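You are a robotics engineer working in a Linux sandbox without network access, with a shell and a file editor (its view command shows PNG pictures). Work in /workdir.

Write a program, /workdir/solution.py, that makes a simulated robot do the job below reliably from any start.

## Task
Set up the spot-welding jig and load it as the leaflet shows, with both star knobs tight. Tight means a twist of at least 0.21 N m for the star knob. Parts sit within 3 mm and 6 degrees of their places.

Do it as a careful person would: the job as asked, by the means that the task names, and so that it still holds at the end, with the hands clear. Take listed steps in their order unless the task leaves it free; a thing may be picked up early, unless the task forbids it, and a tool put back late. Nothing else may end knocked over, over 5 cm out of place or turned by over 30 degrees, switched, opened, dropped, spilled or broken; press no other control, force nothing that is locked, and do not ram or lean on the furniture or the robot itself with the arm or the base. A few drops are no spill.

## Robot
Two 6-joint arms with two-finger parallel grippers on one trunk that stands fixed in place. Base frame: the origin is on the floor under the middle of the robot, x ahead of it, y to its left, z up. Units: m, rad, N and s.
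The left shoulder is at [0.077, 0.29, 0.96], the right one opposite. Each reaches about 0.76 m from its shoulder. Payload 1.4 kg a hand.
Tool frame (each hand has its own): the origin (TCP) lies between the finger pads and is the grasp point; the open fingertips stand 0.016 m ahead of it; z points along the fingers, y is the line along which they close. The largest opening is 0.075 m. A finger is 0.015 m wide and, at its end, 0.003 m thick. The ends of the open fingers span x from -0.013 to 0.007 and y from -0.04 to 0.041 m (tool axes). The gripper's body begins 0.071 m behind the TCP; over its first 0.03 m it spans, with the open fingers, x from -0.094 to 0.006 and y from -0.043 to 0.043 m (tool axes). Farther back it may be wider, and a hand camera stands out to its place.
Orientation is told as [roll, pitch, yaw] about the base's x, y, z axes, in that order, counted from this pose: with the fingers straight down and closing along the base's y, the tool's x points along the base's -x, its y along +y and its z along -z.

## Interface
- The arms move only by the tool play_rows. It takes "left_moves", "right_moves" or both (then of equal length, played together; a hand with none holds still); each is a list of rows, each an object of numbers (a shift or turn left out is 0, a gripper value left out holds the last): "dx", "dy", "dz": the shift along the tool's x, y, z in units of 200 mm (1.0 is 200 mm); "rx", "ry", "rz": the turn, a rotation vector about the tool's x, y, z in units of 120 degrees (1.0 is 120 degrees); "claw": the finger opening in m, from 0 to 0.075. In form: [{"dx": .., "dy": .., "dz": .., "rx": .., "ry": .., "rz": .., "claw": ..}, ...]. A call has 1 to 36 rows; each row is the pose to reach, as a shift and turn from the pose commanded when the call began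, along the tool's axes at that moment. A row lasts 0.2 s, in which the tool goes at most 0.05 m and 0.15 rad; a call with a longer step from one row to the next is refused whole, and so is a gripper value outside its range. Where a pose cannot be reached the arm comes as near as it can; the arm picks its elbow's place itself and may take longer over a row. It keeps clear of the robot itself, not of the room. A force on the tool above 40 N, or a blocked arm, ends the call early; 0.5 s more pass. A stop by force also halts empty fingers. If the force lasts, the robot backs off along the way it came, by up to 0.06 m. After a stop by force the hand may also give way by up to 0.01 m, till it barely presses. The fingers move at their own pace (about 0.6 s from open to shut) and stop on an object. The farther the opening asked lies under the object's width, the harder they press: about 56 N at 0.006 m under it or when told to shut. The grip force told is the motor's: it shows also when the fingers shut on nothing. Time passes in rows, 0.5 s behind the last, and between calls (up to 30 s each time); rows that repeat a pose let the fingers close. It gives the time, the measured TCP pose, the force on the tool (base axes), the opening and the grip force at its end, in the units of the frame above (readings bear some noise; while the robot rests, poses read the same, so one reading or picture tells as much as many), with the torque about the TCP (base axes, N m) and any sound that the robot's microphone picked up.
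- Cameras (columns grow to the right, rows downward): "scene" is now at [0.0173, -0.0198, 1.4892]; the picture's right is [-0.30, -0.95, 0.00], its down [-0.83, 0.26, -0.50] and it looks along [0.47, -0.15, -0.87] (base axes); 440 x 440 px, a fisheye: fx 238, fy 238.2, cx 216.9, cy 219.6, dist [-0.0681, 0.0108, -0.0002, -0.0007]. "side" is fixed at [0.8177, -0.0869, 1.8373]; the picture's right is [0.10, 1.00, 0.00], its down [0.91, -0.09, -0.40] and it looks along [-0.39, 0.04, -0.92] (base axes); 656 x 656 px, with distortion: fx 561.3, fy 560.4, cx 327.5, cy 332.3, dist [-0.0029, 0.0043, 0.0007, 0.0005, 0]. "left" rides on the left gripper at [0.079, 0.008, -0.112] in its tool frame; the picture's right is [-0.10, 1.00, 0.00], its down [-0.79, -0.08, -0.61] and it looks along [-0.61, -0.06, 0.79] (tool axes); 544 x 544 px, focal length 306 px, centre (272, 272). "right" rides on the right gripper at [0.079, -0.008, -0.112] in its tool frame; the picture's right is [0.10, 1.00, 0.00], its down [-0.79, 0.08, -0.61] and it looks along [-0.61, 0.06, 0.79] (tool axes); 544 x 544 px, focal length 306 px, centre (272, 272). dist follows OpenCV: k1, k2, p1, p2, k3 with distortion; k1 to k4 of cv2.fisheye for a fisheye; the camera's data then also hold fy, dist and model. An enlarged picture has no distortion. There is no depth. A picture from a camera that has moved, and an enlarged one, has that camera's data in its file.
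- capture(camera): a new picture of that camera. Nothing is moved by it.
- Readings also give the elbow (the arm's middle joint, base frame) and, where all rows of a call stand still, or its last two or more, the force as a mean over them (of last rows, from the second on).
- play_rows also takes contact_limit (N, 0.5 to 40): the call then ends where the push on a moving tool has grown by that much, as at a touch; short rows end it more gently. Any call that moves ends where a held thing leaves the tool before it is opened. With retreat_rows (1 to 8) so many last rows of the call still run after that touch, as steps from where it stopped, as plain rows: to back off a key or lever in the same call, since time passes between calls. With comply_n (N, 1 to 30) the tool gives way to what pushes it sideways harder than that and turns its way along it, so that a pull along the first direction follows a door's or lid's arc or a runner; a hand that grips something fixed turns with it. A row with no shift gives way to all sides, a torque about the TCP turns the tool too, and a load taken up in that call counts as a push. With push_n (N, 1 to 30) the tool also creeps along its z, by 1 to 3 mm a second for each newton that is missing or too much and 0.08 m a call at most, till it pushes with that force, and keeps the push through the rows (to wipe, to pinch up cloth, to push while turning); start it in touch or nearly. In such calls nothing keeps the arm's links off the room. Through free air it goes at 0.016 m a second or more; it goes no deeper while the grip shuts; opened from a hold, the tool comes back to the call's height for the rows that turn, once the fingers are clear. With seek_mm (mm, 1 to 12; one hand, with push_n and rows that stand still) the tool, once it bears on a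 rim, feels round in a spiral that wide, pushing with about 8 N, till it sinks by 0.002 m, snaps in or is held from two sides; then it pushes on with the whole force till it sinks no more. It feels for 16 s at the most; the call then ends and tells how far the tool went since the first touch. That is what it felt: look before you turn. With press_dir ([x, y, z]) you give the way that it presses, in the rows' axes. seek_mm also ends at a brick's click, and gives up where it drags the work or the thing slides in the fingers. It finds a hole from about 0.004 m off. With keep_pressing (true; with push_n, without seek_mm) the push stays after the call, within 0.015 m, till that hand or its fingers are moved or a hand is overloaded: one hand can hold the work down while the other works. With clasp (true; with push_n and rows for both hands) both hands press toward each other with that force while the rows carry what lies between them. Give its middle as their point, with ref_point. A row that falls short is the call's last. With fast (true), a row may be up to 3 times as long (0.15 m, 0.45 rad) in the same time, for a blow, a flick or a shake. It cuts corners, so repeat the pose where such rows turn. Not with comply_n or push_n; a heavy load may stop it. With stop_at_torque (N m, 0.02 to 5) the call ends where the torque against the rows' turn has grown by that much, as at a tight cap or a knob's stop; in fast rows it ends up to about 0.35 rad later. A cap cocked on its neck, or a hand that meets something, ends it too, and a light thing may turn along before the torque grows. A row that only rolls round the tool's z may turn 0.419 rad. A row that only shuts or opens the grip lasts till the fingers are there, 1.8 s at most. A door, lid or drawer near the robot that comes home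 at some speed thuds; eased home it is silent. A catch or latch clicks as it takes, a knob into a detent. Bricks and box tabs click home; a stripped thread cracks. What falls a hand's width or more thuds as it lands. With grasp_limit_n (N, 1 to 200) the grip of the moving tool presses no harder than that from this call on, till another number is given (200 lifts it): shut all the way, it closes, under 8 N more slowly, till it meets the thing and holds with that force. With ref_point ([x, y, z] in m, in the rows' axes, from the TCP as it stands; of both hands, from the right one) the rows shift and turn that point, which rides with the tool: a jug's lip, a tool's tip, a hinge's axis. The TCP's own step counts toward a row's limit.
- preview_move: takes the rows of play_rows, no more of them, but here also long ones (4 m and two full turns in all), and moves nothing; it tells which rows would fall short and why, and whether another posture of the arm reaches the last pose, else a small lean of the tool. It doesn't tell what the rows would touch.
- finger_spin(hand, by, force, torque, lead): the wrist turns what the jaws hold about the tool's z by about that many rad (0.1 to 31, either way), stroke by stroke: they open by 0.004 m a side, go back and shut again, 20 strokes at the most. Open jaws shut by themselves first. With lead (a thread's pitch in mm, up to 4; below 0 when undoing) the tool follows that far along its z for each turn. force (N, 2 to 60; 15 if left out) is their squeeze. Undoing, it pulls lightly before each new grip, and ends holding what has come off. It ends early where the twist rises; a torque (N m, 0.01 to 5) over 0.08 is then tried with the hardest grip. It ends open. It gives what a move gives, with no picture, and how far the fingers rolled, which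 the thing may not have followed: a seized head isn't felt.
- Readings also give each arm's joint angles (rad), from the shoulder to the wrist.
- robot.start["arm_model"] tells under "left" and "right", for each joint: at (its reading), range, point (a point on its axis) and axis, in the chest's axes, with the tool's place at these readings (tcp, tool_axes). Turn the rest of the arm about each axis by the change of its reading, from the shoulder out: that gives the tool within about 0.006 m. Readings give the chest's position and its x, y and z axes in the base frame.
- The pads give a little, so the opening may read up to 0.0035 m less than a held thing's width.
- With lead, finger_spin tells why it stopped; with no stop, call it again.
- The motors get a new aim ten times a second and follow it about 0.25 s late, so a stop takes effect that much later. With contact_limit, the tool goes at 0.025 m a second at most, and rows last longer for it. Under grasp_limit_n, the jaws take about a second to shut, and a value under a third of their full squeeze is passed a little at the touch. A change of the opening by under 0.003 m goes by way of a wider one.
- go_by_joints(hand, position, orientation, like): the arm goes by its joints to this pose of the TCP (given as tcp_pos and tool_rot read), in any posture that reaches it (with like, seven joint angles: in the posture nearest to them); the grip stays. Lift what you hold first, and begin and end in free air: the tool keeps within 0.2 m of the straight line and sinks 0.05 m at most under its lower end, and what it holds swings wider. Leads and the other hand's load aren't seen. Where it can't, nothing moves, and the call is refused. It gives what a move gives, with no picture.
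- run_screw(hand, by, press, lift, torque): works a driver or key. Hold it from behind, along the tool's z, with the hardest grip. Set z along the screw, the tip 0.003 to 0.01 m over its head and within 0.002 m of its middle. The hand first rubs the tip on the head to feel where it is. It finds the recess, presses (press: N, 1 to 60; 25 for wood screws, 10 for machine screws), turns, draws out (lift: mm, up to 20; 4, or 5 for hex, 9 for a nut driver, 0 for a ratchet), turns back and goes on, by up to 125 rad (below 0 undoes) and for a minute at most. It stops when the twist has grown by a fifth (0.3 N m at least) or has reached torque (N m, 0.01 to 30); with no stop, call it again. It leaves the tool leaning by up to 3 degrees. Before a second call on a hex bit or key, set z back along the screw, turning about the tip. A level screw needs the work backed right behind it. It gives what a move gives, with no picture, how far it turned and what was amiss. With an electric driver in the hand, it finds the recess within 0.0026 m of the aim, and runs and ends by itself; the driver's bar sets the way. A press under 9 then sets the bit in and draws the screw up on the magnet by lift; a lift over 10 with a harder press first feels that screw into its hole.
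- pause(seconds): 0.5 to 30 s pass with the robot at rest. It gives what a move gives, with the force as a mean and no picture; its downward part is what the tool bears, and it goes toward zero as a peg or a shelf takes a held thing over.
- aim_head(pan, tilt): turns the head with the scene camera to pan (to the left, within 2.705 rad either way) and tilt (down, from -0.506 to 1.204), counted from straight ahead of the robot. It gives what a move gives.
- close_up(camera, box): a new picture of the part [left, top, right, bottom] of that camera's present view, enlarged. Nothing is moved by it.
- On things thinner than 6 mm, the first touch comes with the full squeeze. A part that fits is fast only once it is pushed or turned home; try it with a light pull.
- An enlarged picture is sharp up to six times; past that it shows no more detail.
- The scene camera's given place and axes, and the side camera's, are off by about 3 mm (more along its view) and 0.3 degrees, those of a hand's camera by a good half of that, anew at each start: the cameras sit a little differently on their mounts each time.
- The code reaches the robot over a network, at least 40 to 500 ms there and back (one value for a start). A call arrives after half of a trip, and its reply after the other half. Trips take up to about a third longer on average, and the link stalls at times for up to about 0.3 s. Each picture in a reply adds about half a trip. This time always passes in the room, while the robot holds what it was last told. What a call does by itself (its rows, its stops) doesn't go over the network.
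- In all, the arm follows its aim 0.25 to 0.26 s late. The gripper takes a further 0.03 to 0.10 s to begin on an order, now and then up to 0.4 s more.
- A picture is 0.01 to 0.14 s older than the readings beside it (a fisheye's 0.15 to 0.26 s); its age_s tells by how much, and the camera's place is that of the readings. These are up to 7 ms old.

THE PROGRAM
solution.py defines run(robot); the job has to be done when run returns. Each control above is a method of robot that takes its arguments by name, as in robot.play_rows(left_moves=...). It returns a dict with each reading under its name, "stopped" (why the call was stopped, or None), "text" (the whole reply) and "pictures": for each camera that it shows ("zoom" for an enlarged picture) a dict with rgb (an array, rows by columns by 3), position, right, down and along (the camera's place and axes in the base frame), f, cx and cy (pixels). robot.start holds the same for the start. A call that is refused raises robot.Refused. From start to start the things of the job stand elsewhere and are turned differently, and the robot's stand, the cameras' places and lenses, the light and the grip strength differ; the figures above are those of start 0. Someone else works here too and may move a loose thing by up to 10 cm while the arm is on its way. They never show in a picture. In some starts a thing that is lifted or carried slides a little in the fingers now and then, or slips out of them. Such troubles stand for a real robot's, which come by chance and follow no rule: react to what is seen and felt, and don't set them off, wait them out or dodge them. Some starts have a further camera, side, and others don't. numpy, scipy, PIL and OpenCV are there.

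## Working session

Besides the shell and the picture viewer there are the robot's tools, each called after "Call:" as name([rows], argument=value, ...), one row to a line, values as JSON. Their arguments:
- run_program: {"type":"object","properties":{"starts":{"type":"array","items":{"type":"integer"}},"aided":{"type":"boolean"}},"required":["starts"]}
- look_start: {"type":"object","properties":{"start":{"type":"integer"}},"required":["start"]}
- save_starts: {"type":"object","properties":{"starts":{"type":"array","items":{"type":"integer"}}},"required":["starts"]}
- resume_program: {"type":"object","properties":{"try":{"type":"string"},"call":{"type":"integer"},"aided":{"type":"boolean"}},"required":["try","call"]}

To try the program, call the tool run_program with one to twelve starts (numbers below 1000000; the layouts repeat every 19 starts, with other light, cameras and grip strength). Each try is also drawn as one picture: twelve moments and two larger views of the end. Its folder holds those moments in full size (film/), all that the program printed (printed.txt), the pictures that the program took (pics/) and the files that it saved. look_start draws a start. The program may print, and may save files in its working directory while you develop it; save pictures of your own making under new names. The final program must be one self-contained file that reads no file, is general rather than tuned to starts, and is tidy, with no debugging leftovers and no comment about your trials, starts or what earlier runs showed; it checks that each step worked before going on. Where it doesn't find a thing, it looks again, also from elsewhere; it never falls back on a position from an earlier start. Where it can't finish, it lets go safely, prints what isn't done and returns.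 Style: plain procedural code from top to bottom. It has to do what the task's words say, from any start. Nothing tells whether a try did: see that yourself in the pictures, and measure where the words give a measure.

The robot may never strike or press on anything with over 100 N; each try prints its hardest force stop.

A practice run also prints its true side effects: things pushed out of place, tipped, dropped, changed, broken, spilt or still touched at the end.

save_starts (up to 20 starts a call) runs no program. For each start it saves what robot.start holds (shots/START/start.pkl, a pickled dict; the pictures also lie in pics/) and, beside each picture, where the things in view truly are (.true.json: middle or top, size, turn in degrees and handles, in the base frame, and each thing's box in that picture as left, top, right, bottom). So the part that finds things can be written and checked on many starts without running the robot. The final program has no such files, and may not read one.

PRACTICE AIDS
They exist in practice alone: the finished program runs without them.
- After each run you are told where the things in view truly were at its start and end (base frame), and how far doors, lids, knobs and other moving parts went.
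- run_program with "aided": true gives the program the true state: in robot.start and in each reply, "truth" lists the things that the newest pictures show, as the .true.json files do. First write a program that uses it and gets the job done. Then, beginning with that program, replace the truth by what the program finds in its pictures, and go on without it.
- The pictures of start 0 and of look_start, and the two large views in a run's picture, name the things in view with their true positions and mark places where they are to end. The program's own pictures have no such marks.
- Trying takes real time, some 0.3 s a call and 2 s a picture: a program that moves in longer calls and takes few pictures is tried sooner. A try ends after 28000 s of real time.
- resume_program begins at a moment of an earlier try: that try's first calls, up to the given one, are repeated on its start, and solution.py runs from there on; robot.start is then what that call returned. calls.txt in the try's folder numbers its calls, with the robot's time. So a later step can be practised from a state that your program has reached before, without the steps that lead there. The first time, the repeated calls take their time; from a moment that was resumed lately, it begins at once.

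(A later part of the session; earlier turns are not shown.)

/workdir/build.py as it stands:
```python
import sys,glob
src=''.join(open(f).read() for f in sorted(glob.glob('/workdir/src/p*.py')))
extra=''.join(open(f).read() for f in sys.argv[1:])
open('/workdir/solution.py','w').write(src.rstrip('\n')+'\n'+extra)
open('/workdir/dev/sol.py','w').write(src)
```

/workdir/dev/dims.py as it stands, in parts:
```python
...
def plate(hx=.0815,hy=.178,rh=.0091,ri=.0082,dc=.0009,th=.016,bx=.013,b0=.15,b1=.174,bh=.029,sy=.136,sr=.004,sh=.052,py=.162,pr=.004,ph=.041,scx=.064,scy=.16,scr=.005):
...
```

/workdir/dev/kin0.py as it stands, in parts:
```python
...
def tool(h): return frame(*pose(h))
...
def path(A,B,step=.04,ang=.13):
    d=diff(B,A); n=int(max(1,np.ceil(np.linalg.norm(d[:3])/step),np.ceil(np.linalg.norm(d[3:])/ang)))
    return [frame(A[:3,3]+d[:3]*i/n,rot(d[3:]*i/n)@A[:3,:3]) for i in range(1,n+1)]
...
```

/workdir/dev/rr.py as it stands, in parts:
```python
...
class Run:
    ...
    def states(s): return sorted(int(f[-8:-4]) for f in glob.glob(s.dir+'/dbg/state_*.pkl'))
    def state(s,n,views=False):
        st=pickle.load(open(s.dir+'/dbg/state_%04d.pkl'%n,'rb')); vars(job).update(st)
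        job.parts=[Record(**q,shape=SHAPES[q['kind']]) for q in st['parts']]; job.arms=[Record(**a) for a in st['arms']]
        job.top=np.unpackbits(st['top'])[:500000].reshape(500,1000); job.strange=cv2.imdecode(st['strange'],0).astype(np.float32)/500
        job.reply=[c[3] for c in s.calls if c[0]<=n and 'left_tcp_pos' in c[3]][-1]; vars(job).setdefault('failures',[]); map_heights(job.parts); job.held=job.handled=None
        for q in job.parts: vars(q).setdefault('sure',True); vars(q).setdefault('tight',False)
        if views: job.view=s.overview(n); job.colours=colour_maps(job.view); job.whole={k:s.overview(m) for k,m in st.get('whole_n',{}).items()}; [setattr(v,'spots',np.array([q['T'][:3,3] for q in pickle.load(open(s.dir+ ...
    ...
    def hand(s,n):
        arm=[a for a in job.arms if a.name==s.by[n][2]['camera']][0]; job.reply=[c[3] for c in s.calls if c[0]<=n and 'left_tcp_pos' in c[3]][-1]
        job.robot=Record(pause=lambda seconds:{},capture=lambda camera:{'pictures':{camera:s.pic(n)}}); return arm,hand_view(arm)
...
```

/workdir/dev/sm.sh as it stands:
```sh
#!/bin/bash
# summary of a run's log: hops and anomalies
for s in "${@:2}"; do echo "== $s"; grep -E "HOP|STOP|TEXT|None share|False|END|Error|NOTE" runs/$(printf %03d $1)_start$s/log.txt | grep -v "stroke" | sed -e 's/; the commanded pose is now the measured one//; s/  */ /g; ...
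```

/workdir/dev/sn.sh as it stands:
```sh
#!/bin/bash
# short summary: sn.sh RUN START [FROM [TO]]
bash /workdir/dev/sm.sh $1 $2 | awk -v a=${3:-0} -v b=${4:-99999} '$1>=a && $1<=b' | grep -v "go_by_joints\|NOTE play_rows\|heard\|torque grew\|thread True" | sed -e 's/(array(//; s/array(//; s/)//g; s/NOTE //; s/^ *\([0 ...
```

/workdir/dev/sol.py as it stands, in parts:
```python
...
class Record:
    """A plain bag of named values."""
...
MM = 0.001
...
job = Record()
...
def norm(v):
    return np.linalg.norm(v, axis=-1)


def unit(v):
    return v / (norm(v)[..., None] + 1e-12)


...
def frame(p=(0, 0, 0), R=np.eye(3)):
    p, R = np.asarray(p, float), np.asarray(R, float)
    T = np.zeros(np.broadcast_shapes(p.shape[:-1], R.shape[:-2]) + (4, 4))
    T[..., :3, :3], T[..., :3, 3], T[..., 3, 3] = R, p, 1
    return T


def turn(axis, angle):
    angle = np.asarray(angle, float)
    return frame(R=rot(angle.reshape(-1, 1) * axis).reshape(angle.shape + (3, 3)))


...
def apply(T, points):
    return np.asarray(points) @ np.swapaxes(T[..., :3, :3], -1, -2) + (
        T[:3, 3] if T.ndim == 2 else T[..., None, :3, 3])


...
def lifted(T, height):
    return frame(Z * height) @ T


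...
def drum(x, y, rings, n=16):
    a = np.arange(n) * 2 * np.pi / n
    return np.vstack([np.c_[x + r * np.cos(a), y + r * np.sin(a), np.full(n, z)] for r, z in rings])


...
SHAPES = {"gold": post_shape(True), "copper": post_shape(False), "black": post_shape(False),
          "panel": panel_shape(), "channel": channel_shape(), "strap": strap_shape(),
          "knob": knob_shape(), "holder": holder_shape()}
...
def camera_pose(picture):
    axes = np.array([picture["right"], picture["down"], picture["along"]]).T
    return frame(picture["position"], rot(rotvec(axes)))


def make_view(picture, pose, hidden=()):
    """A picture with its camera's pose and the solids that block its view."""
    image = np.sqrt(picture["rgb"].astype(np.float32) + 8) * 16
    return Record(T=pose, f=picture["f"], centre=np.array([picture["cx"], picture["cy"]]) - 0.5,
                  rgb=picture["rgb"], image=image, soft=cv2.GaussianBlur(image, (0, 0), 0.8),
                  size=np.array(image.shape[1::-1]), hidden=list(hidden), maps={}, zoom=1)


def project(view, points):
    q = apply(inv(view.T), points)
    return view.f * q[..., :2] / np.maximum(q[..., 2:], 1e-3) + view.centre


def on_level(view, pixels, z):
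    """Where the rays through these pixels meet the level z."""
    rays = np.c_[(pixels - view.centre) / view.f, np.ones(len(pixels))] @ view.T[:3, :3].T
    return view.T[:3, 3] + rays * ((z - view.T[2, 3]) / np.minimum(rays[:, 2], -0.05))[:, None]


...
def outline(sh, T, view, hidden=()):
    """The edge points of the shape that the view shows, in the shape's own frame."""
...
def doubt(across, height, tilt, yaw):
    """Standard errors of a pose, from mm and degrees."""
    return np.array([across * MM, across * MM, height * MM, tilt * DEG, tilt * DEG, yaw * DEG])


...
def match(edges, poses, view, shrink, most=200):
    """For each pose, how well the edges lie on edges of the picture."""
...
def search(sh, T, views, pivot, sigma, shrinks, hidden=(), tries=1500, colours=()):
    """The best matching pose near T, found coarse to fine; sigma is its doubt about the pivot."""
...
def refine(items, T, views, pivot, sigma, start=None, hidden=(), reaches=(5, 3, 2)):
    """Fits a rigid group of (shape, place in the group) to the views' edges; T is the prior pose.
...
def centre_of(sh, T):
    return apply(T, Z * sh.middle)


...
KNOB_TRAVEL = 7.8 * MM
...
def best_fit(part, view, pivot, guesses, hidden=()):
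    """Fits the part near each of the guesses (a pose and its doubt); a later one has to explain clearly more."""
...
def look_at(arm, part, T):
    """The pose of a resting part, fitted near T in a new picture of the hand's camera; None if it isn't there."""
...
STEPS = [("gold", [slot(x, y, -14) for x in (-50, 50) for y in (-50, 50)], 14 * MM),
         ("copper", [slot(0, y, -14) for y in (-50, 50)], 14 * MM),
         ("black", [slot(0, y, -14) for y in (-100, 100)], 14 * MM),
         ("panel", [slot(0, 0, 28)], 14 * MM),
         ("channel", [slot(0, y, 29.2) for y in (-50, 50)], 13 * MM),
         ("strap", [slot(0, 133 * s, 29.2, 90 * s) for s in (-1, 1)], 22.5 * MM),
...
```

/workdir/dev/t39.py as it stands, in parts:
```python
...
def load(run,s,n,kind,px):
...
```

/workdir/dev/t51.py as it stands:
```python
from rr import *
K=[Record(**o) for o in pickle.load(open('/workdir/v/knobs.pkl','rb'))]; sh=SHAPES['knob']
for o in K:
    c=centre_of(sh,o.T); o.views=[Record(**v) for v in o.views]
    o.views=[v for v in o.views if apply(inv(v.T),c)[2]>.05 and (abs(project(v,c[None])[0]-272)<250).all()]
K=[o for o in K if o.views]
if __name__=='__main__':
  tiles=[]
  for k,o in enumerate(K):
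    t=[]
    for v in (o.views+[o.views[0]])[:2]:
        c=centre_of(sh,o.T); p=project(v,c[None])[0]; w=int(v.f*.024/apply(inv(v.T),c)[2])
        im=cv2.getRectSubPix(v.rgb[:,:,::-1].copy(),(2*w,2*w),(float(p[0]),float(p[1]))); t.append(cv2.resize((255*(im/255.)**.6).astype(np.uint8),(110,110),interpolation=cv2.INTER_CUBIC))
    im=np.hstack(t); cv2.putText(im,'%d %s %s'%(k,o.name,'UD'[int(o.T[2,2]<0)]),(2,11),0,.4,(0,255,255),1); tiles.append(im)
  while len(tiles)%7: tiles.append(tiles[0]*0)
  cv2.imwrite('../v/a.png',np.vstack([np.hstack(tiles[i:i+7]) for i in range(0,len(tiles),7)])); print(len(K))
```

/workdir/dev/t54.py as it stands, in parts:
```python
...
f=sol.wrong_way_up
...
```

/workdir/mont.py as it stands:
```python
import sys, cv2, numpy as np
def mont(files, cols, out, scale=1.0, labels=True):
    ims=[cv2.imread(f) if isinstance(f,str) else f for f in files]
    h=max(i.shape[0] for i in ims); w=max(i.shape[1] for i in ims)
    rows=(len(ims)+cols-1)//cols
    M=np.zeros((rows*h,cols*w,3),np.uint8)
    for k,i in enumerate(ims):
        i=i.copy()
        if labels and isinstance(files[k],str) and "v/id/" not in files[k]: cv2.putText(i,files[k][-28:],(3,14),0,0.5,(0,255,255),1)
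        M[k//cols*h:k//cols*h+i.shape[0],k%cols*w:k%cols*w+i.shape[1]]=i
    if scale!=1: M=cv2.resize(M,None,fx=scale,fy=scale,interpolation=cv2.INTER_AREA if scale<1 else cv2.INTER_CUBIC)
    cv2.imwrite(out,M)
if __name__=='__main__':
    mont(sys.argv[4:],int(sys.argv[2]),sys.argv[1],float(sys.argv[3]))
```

View /workdir/v/a.png

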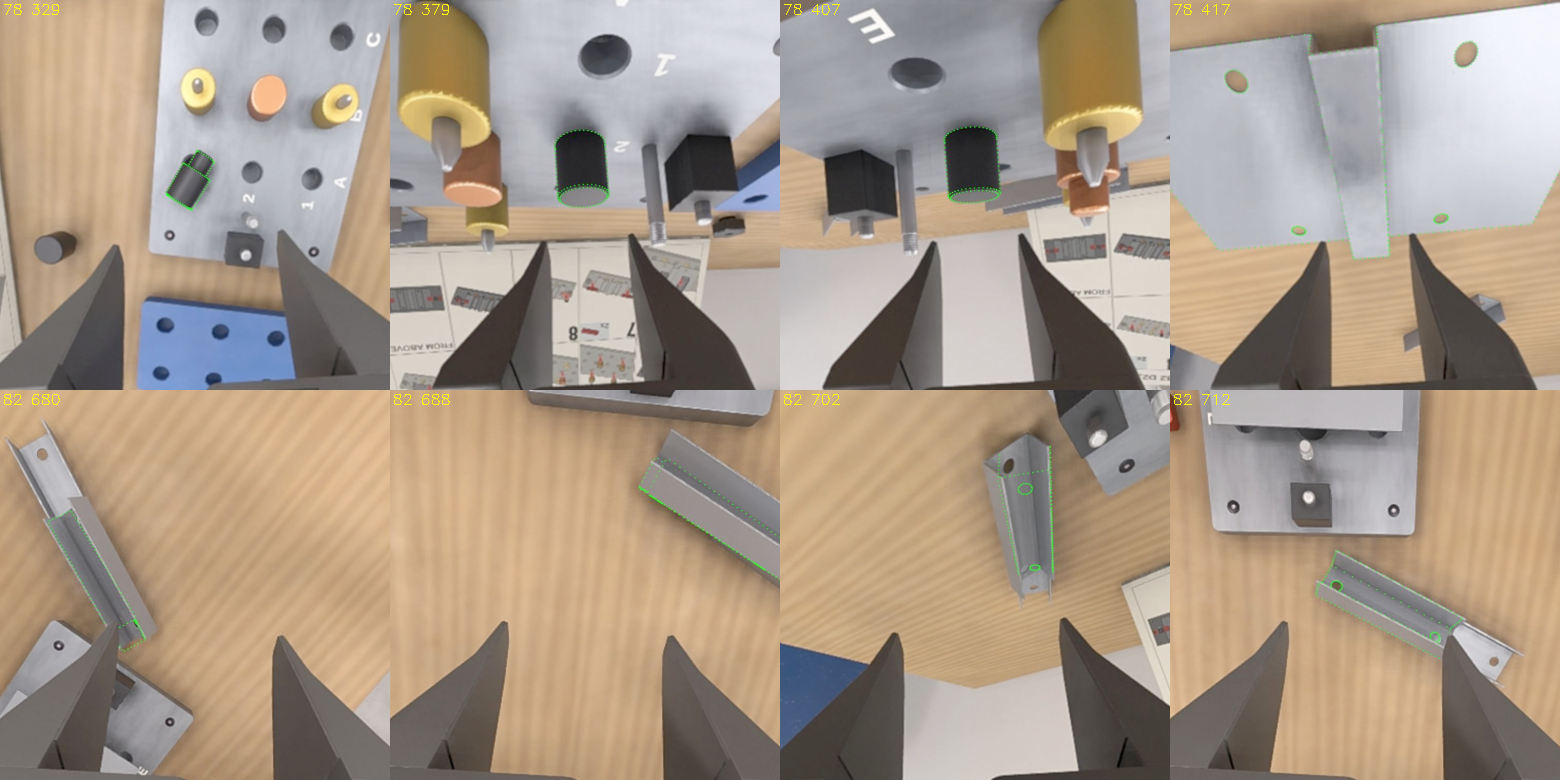

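```bash
cd /workdir; awk '$1>=413 && $1<=530' runs/027_start78/log.txt | grep -v "settle\|fingers\|survey" | cut -c1-130 | head -50; python3 - <<'E'
import cv2,numpy as np,glob
fs=[f for f in sorted(glob.glob('runs/027_start78/dbg/*.jpg')) if 420<int(f.split('/')[-1][:4])<540 and ('jig' in f or 'hand' in f)]
print([f.split('/')[-1][:-4] for f in fs][:14])
t=[cv2.resize(cv2.imread(f)[0:800],(530,390),interpolation=cv2.INTER_AREA) for f in fs[:6]]
cv2.imwrite('v/a.png',np.vstack([np.hstack(t[:3]),np.hstack(t[3:6])]))
E
```

```text
 413   837 NOTE STEP black True
 413   837  HOP panel left [ 0.37 -0.13  0.77] yaw-13 p20 s0 -> left [0.45 0.2  0.81] yaw0 p20 s0 seat  cost 3.0 w 26 real 877
 417   851   look panel [-1.8 -2.6  1.8 -0.3 -0.2 -0. ] share 1.00 n 320 slack 0.13
 421   862   rise True sag [0. 0. 0. 0. 0. 0.]
 423   863   inhand [-0.  -0.1  0.2 -0.1  0.2  0.2] share 0.95 n 246
 427   871   inhand [ 0.   0.   0.   0.1  0.  -0. ] share 0.96 n 245
 427   871   jig left [ 0.8  0.5  0.6 -0.1  0.   0. ] share 0.88 n 314
 430   894     NOTE play_rows ['the left tool went since the first touch: [0.0013, -0.0016, -0.0007]']
 430   894    home [ 3.5 -6.2 11.3  0.6 -2.1  0.9] F [-2.9, 4.1, 6.5]
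 430   894   NOTE missed panel 0
 431   896   rise True sag [0. 0. 0. 0. 0. 0.]
 432   896   NOTE go_by_joints []
 436   902   inhand [ 0.4 -0.7 -0.6  1.9  2.  -0.8] share 0.97 n 245
 436   902   jig left [ 0.9  0.3  0.7 -0.1  0.   0. ] share 0.90 n 337
 440   908   inhand [ 0.   0.  -0.1 -0.   0.1  0. ] share 0.98 n 245
 440   908   jig left [ 0.9  0.7  0.4 -0.1  0.1  0. ] share 0.89 n 333
 444   932     NOTE play_rows ['the left tool went since the first touch: [0.0007, -0.0027, -0.0004]']
 444   932    home [ 2.2 -6.9 12.  -0.5 -4.9  1. ] F [3.2, 0.4, 5.1]
 444   932   NOTE missed panel 1
 445   934   rise True sag [0. 0. 0. 0. 0. 0.]
 446   935   NOTE go_by_joints []
 450   941   inhand [ 0.9  0.  -1.3 -0.3  5.  -0.2] share 0.95 n 246
 450   941   jig left [1.3 0.4 0.9 0.1 0.1 0.1] share 0.90 n 353
 454   946   inhand [ 0.1  0.  -0.  -0.   0.1  0. ] share 0.95 n 246
 454   946   jig left [ 0.9 -0.5  0.8  0.1  0.1 -0.1] share 0.89 n 329
 457   969     NOTE play_rows ['the left tool went since the first touch: [-0.0004, -0.0005, 0.0012]']
 457   969    home [ 1.3 -5.  13.9  0.3 -4.8  1.2] F [1.5, 1.3, 6.5]
 457   969   NOTE missed panel 2
 458   971   rise True sag [0. 0. 0. 0. 0. 0.]
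 458   971   NOTE set aside
 459   972    NOTE go_by_joints []
 463   980    inhand [ 0.7  0.1 -0.7 -0.4  2.4  0.2] share 0.91 n 252
 465   985     home [ 0.4 -2.4  2.5 -0.2 -0.2 -0.1] F [-0.3, 0.2, -1.2]
 468   990  RESULT False 
 480  1021  NOTE identify panel [936. 261.] (array([ 0.4 , -0.1 ,  0.75]), 'up', array([0.01, 0.01, 1.  ])) share 0.95 n 554
 484  1021  HOP panel left [ 0.4  -0.08  0.77] yaw-90 p28 s0 -> left [0.42 0.2  0.81] yaw0 p27 s0 seat  cost 4.5 w 26 real 1112
 488  1037   look panel [-3.4 -2.3 -0.6  0.2  0.5 -0. ] share 1.00 n 304 slack 0.37
 491  1045   rise True sag [0. 0. 0. 0. 0. 0.]
 493  1046   inhand [ 0.3 -0.2 -0.2  0.4  0.1 -0.3] share 0.92 n 236
 497  1055   inhand [-0.  -0.1 -0.   0.   0.1  0.1] share 0.94 n 236
 497  1055   jig left [ 0.5  0.6  0.4  0.1 -0.   0.1] share 0.90 n 492
 503  1084     NOTE play_rows ['the left tool went since the first touch: [-0.0017, 0.0019, -0.0014]']
 503  1084    home [ 3.3  0.7 10.8 -1.2 -1.9 -0.3] F [-8.4, -0.7, 6.6]
 503  1084   NOTE missed panel 0
 504  1086   rise True sag [0. 0. 0. 0. 0. 0.]
 505  1087   NOTE go_by_joints []
 509  1092   inhand [-0.3 -0.  -0.4  0.1 -0.6 -0.2] share 0.94 n 236
 509  1092   jig left [0.5 0.8 0.5 0.1 0.1 0.1] share 0.92 n 495
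 515  1121     NOTE play_rows ['the left tool went since the first touch: [0.0008, -0.0005, 0.0009]']
 515  1121    home [ 3.5 -5.3 13.4 -0.2 -4.4  0.3] F [1.7, 1.2, 3.8]
['0423_090_hand', '0427_091_hand', '0427_092_jig', '0436_093_hand', '0436_094_jig', '0440_095_hand', '0440_096_jig', '0450_097_hand', '0450_098_jig', '0454_099_hand', '0454_100_jig', '0463_101_hand', '0493_106_hand', '0497_107_hand']
```

View /workdir/v/a.png

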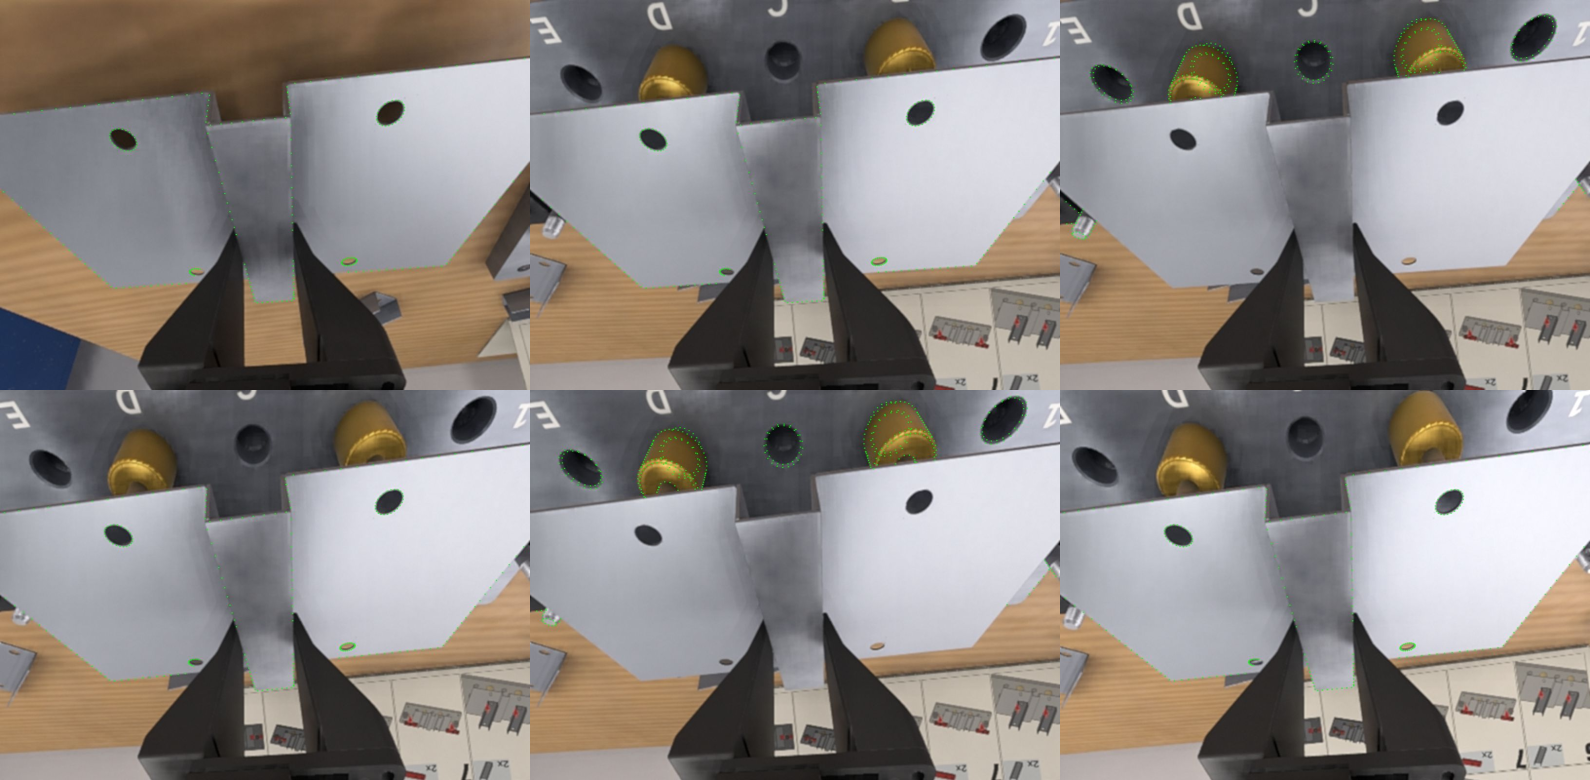

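```bash
cd /workdir; grep -B1 "RESULT True" runs/027_start78/log.txt | grep look | cut -c1-100; python3 - <<'E'
import cv2,numpy as np,glob,re
L=open('runs/027_start78/log.txt').read().split('\n')
ns=[int(L[i-1].split()[0]) for i,l in enumerate(L) if 'RESULT True' in l]
t=[]
for n in ns[:8]:
    x=cv2.imread(glob.glob('runs/027_start78/dbg/%04d_*_look.jpg'%n)[0])[100:700,250:850]; x=cv2.resize(x,(380,380),interpolation=cv2.INTER_AREA); cv2.putText(x,str(n),(2,14),0,.5,(0,255,255),1); t.append(x)
cv2.imwrite('v/a.png',np.vstack([np.hstack(t[:4]),np.hstack(t[4:8])]))
E
```

```text
  99   220   look gold [ 0.4  0.4  0.1 -0.   0.   0. ] share 0.94 n 139 slack 0.71
 143   300   look gold [-0.4 -1.7  0.3  0.  -0.1 -0. ] share 0.99 n 139 slack 0.68
 169   352   look gold [ 0.3 -0.8  0.6  0.1 -0.  -0. ] share 1.00 n 139 slack 0.42
 197   405   look gold [ 0.7 -0.6  1.7 -0.   0.1 -0. ] share 0.94 n 120 slack 0.94
 222   449   look copper [ 0.7 -0.4  0.4 -0.1 -0.1  0. ] share 0.96 n 125 slack 0.59
 300   620   look copper [ 0.2 -2.7  0.6 -0.1  0.   0. ] share 0.86 n 125 slack 0.49
 379   772   look black [ 1.3 -0.7 -0.6  0.  -0.2  0. ] share 0.85 n 111 slack 0.62
 407   827   look black [ 2.1 -0.5 -0.4  0.1 -0.1 -0. ] share 0.84 n 108 slack 0.64
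```

View /workdir/v/a.png

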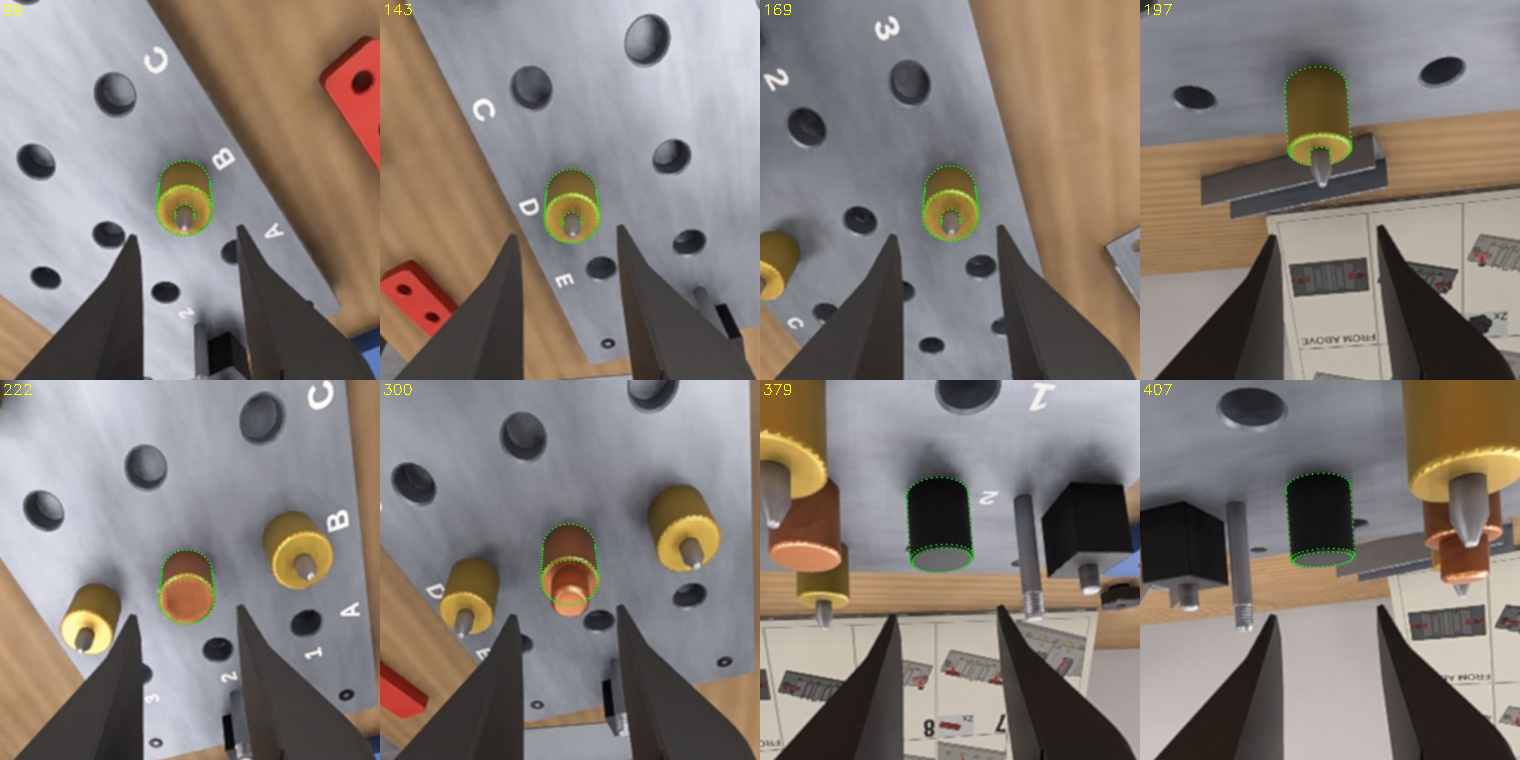

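```bash
cd /workdir
bash dev/sn.sh 27 78 222 306 | cut -c1-110; python3 build.py >/dev/null; cd dev; export OMP_NUM_THREADS=1; cat > t55.py <<'E'
from rr import *
import sol,re
out=[]
D=[d for d in sorted(glob.glob('/workdir/runs/02[0147]_start*')) if os.path.exists(d+'/calls.pkl')][int(sys.argv[1])::2]
for d in D:
    run,s=int(d.split('/')[-1][:3]),int(d.split('start')[1]); R=Run(run,s); S=R.states(); cur=None
    L=open(d+'/log.txt').read().split('\n')
    for i,l in enumerate(L):
        m=re.search(r' look (copper|black|knob) \[',l)
        if not m: continue
        kind,n=m.group(1),int(l.split()[0]); st=max(x for x in S if x<n)
        if st!=cur: R.state(st); cur=st
        try: arm,v=R.hand(n)
        except Exception as e: continue
        sh=SHAPES[kind]; slots=[job.plate@x for k,sl,_ in STEPS if k==kind for x in sl]
        if kind=='knob': slots+=[lifted(x,-KNOB_TRAVEL) for x in slots]
        C=[p.T for p in job.parts if p.kind==kind and not p.seated]+slots; aim=v.tool[:3,3]-Z*.045
        T=min(C,key=lambda T:norm(centre_of(sh,T)-aim))
        if norm(centre_of(sh,T)-aim)>.035 or abs(T[2,2])<.3: continue
        part=Record(kind=kind,shape=sh,T=T); keep=job.parts; job.parts=[p for p in keep if norm(p.T[:3,3]-T[:3,3])>.012]
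        F=look_at(arm,part,T); job.parts=keep
        if F is None: continue
        p=project(v,centre_of(sh,F)[None])[0].round().astype(int).clip(70,473)
        out.append(dict(name='%d:%d:%d'%(run,s,n),kind=kind,F=F,T=v.T,f=v.f,centre=v.centre-(p-70),rgb=v.rgb[p[1]-70:p[1]+70,p[0]-70:p[0]+70].copy(),hidden=v.hidden))
pickle.dump(out,open('../v/looks%s.pkl'%sys.argv[1],'wb')); print(len(out))
E
time (python3 t55.py 0 & python3 t55.py 1; wait)
```

```text
227 HOP copper L [.29 .54 .78] yaw120 p0 -> L [.45 .15 .79] yaw-105 p0 seat .4 w 25
236 DROP copper [.45 .26 .86]
240 RESULT False 
251 identify copper [55. 255.] [.4,.35,.77],'up',[ .01,.03,-1. ] .89 n 164
255 HOP copper L [.4 .35 .8 ] yaw98 p-38 -> L [ .31 -.29 .77] yaw-60 p50 stage odd 21.6 w 16
274 identify copper [55. 255.] [.4,.35,.77],'up',[-.15,-.19,.97] .82 n 167
278 HOP copper L [.4 .35 .78] yaw27 p14 s2 -> L [.45 .15 .79] yaw-105 p0 seat 2.0 w 25
306 STEP copper True
306 HOP black L [.3 .2 .78] yaw-45 p0 -> L [.45 .3 .79] yaw-90 p0 seat .4 w 25
251
255
real	1m7.163s
user	2m1.319s
sys	0m1.812s
```

```bash
cd /workdir/dev; export OMP_NUM_THREADS=1; cat > t56.py <<'E'
from rr import *
import sol
C=[Record(**o) for i in (0,1) for o in pickle.load(open('../v/looks%d.pkl'%i,'rb'))]
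def relief(kind,T,view,rr=None):
    low,top,radii=(7,18,np.arange(6,12.6,.5)) if kind=='knob' else (14,42,np.arange(*(rr or (4,10.1)),.5))
    facing=unit(view.T[:3,3]-T[:3,3])@T[:3,2]
    rings = drum(0, 0, [(r, top if facing > 0 else low) for r in radii], 36) * MM
    pixels = project(view, apply(T, rings)).reshape(len(radii), -1, 2).astype(np.float32)
    light = np.log(cv2.remap(view.soft, pixels, None, cv2.INTER_CUBIC, borderMode=cv2.BORDER_REPLICATE).mean(2))
    return facing,1000*np.sqrt(np.median(np.polyfit(radii, light, 1, full=True)[1]) / len(radii))
for c in C:
    c.v=make_view({'rgb':c.rgb,'f':c.f,'cx':c.centre[0]+.5,'cy':c.centre[1]+.5},c.T); c.facing,c.r=relief(c.kind,c.F,c.v); c.r2=relief(c.kind,c.F,c.v,(2,9.1))[1]
tiles=[]
for kind in('copper','black','knob'):
    K=sorted((c for c in C if c.kind==kind),key=lambda c:-c.r)
    for lo,hi in((.7,1.1),(.5,.7),(.35,.5),(0,.35),(-1.1,0)): print(kind,lo,len([c for c in K if lo<c.facing<=hi]),np.array([c.r for c in K if lo<c.facing<=hi][:14]).round().astype(int),np.array([c.r2 for c in K if lo<c.facing<=hi][:6]).round().astype(int))
    K=[c for c in K if abs(c.facing)>.35]
    for c in (K[:14] if kind!='knob' else [c for c in K if c.r<50][:14]):
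        im=cv2.resize((255*(c.rgb[15:125,15:125,::-1]/255.)**.6).astype(np.uint8),(110,110)); cv2.putText(im,'%.0f f%.2f'%(c.r,c.facing),(2,11),0,.4,(0,255,255),1); cv2.putText(im,c.name,(2,106),0,.4,(0,255,255),1); tiles.append(im)
cv2.imwrite('../v/a.png',np.vstack([np.hstack(tiles[i:i+14]) for i in range(0,42,14)]))
E
python3 t56.py
```

```text
copper 0.7 100 [41 28 27 25 25 20 18 17 13 13 13 12 11 11] [24 13 16 13 15 15]
copper 0.5 11 [8 3 3 2 2 2 2 2 2 1 1] [8 2 2 1 1 1]
copper 0.35 9 [15 14 12 11 10 10  5  4  3] [ 5 12  5 10  8  6]
copper 0 0 [] []
copper -1.1 0 [] []
black 0.7 88 [87 71 49 49 44 13 11 10 10  8  8  8  8  7] [72 74 46 52 49  7]
black 0.5 24 [32  5  4  4  4  4  4  4  3  3  3  3  3  3] [35  3  2  2  3  2]
black 0.35 14 [9 8 6 5 5 5 4 4 4 4 3 3 3 3] [16  6  2  3  4  2]
black 0 0 [] []
black -1.1 1 [47] [45]
knob 0.7 216 [95 93 92 89 83 72 70 69 66 64 58 58 57 11] [95 93 92 89 83 72]
knob 0.5 34 [62 56  7  6  5  4  4  3  3  3  3  3  3  3] [62 56  7  6  5  4]
knob 0.35 6 [41 24  4  3  3  2] [41 24  4  3  3  2]
knob 0 0 [] []
knob -1.1 3 [45 41 29] [45 41 29]
```

View /workdir/v/a.png

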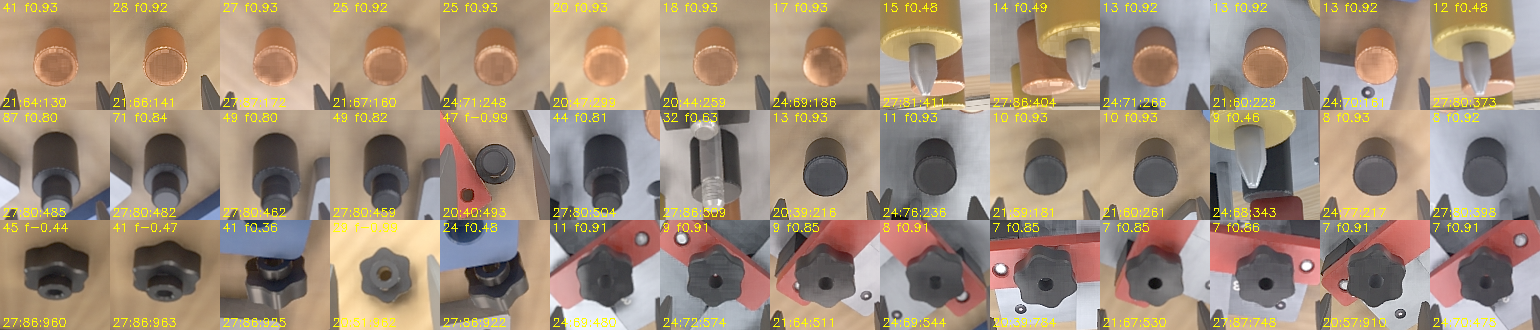

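```bash
cd /workdir/dev; export OMP_NUM_THREADS=1; cat > t57.py <<'E'
from rr import *
import sol
C=[Record(**o) for i in (0,1) for o in pickle.load(open('../v/looks%d.pkl'%i,'rb'))]
for c in C: c.v=make_view({'rgb':c.rgb,'f':c.f,'cx':c.centre[0]+.5,'cy':c.centre[1]+.5},c.T,c.hidden)
# the copper post on its head in 27:78, from the bare pictures
sh=SHAPES['copper']; R=Record(dir='/workdir/runs/027_start78')
P=sorted(glob.glob(R.dir+'/pics/*_left.png'),key=lambda f:int(os.path.basename(f).split('_')[0]))[1:]
ns=sorted({int(l.split()[0]) for l in open(R.dir+'/log.txt') if len(l.split())>2 and (l.split()[2] in('look','inhand') or l.split()[2:4]==['jig','left'] or 'identify' in l)})
for n,(x,y) in ((300,(550,395)),):
    J=cv2.imread(glob.glob(R.dir+'/dbg/%04d_*_look.jpg'%n)[0]); J=cv2.resize(J,(544,544),interpolation=cv2.INTER_AREA).astype(float)
    f=min(P[:90],key=lambda f:abs(cv2.imread(f)-J).mean()); j=json.load(open(f[:-4]+'.json')); j['rgb']=cv2.imread(f)[:,:,::-1].copy()
    v=make_view(j,camera_pose(j)); T=frame(on_level(v,np.array([[x/2,y/2]]),.758+.016)[0]-Z*.03)
    F=best_fit(Record(shape=sh),v,frame(centre_of(sh,T)),[(T,doubt(9,9,3,0))]*3); C.append(Record(name='27:78:%d'%n,kind='copper',F=F,v=v))
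def both(c):
    sh=SHAPES[c.kind]; up=c.F if unit(c.v.T[:3,3]-c.F[:3,3])@c.F[:3,2]>0 else c.F@frame(Z*56*MM)@turn(X,np.pi)
    c.facing=unit(c.v.T[:3,3]-up[:3,3])@up[:3,2]
    fits=[refine([(sh,np.eye(4))],T,[c.v],frame(centre_of(sh,T)),doubt(1,1,1,1)) for T in (up,up@frame(Z*56*MM)@turn(X,np.pi))]
    c.fits=fits; m=[f.share**1.5*f.extent**.6 for f in fits]; c.r=m[1]/m[0]
    T=fits[1].T; e=outline(sh,T,c.v); e=e[e[:,2]<14*MM]; c.s=match(e,T[None],c.v,1)[0]
if __name__=='__main__':
  for kind in('copper','black'):
    K=[c for c in C if c.kind==kind]
    for c in K: both(c)
    for key in('r','s'):
        K.sort(key=lambda c:-getattr(c,key)); print(kind,key,' '.join('%s f%.2f %.2f;'%(c.name,c.facing,getattr(c,key)) for c in K[:10]),'median %.2f'%getattr(K[len(K)//2],key))
E
python3 t57.py
```

```text
copper r 27:80:308 f0.49 1.17; 24:68:282 f0.41 1.16; 24:71:214 f0.68 1.13; 27:78:300 f0.87 1.11; 20:47:441 f0.54 1.03; 24:73:225 f0.70 1.01; 27:86:404 f0.49 1.00; 24:72:208 f0.68 0.97; 27:80:373 f0.48 0.91; 24:73:197 f0.80 0.88; median 0.58
copper s 27:78:300 f0.87 0.44; 21:67:160 f0.92 0.16; 24:73:225 f0.70 0.15; 21:64:130 f0.93 0.15; 24:71:266 f0.92 0.12; 24:69:186 f0.93 0.11; 27:80:308 f0.49 0.11; 20:47:299 f0.93 0.10; 21:65:156 f0.93 0.09; 24:77:181 f0.93 0.09; median 0.03
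black r 27:87:404 f0.47 1.50; 27:81:701 f0.48 1.43; 27:80:459 f0.82 1.42; 21:65:231 f0.51 1.34; 27:80:462 f0.80 1.33; 27:80:482 f0.84 1.30; 27:80:504 f0.81 1.27; 20:47:549 f0.50 1.27; 20:57:363 f0.47 1.21; 27:86:536 f0.47 1.21; median 0.58
black s 27:80:482 f0.84 0.49; 27:80:504 f0.81 0.45; 27:80:485 f0.80 0.44; 27:80:459 f0.82 0.42; 27:80:462 f0.80 0.42; 24:71:276 f0.70 0.21; 27:86:509 f0.63 0.18; 24:74:240 f0.79 0.14; 20:40:385 f0.51 0.13; 21:65:231 f0.51 0.13; median 0.02
```

```bash
cd /workdir/dev; export OMP_NUM_THREADS=1
cat > t58.py <<'E'
from t57 import *
from t51 import K as KK
sh=SHAPES['knob']; OV=frame(Z*25*MM)@turn(X,np.pi)
def relief(T,view):
    facing,radii=unit(view.T[:3,3]-T[:3,3])@T[:3,2],np.arange(6,12.6,.5)
    rings = drum(0, 0, [(r, 18 if facing > 0 else 7) for r in radii], 36) * MM
    pixels = project(view, apply(T, rings)).reshape(len(radii), -1, 2).astype(np.float32)
    light = np.log(cv2.remap(view.soft, pixels, None, cv2.INTER_CUBIC, borderMode=cv2.BORDER_REPLICATE).mean(2))
    return 1000*np.sqrt(np.median(np.polyfit(radii, light, 1, full=True)[1]) / len(radii))
K=[c for c in C if c.kind=='knob']
for c in K:
    c.facing=unit(c.v.T[:3,3]-c.F[:3,3])@c.F[:3,2]; T=c.F@OV if c.facing>0 else c.F; c.down=relief(c.F,c.v)>20
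    T=refine([(sh,np.eye(4))],T,[c.v],frame(centre_of(sh,T)),doubt(1,1,1,1)).T; e=outline(sh,T,c.v); e=e[e[:,2]<6.9*MM]; c.s=match(e,T[None],c.v,1)[0]
    e=e[norm(e[:,:2])>6*MM]; c.s2=match(e,T[None],c.v,1)[0]
for key in('s','s2'):
  print(key,'down',' '.join('f%.2f %.2f;'%(c.facing,getattr(c,key)) for c in sorted(K,key=lambda c:getattr(c,key)) if c.down))
  print(key,'up',' '.join('f%.2f %.2f;'%(c.facing,getattr(c,key)) for c in sorted(K,key=lambda c:-getattr(c,key)) if not c.down)[:160])
E
python3 t58.py
```

```text
s down f0.48 0.01; f0.36 0.03; f0.92 0.20; f0.92 0.25; f0.91 0.25; f0.91 0.27; f0.85 0.27; f0.84 0.28; f0.87 0.28; f0.83 0.29; f0.86 0.30; f-0.99 0.30; f0.84 0.32; f0.84 0.32; f0.87 0.33; f0.84 0.37; f0.65 0.39; f-0.47 0.40; f0.68 0.40; f-0.44 0.42;
s up f1.00 0.20; f0.73 0.16; f0.77 0.16; f0.78 0.15; f0.79 0.14; f0.77 0.14; f0.77 0.14; f0.77 0.14; f0.39 0.13; f0.71 0.13; f0.72 0.13; f0.78 0.13; f0.75 0.13; f0.7
s2 down f0.48 0.01; f0.36 0.03; f0.85 0.15; f0.87 0.18; f0.92 0.19; f0.83 0.19; f0.86 0.20; f0.92 0.21; f0.91 0.21; f-0.99 0.21; f0.84 0.21; f0.87 0.21; f0.84 0.22; f0.91 0.23; f0.84 0.24; f0.84 0.29; f0.65 0.37; f0.68 0.37; f-0.47 0.42; f-0.44 0.44;
s2 up f0.77 0.26; f0.77 0.25; f0.77 0.24; f0.73 0.23; f0.78 0.23; f0.77 0.22; f0.77 0.21; f0.78 0.21; f0.77 0.21; f0.78 0.21; f0.75 0.21; f0.79 0.20; f0.74 0.20; f0.7
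```

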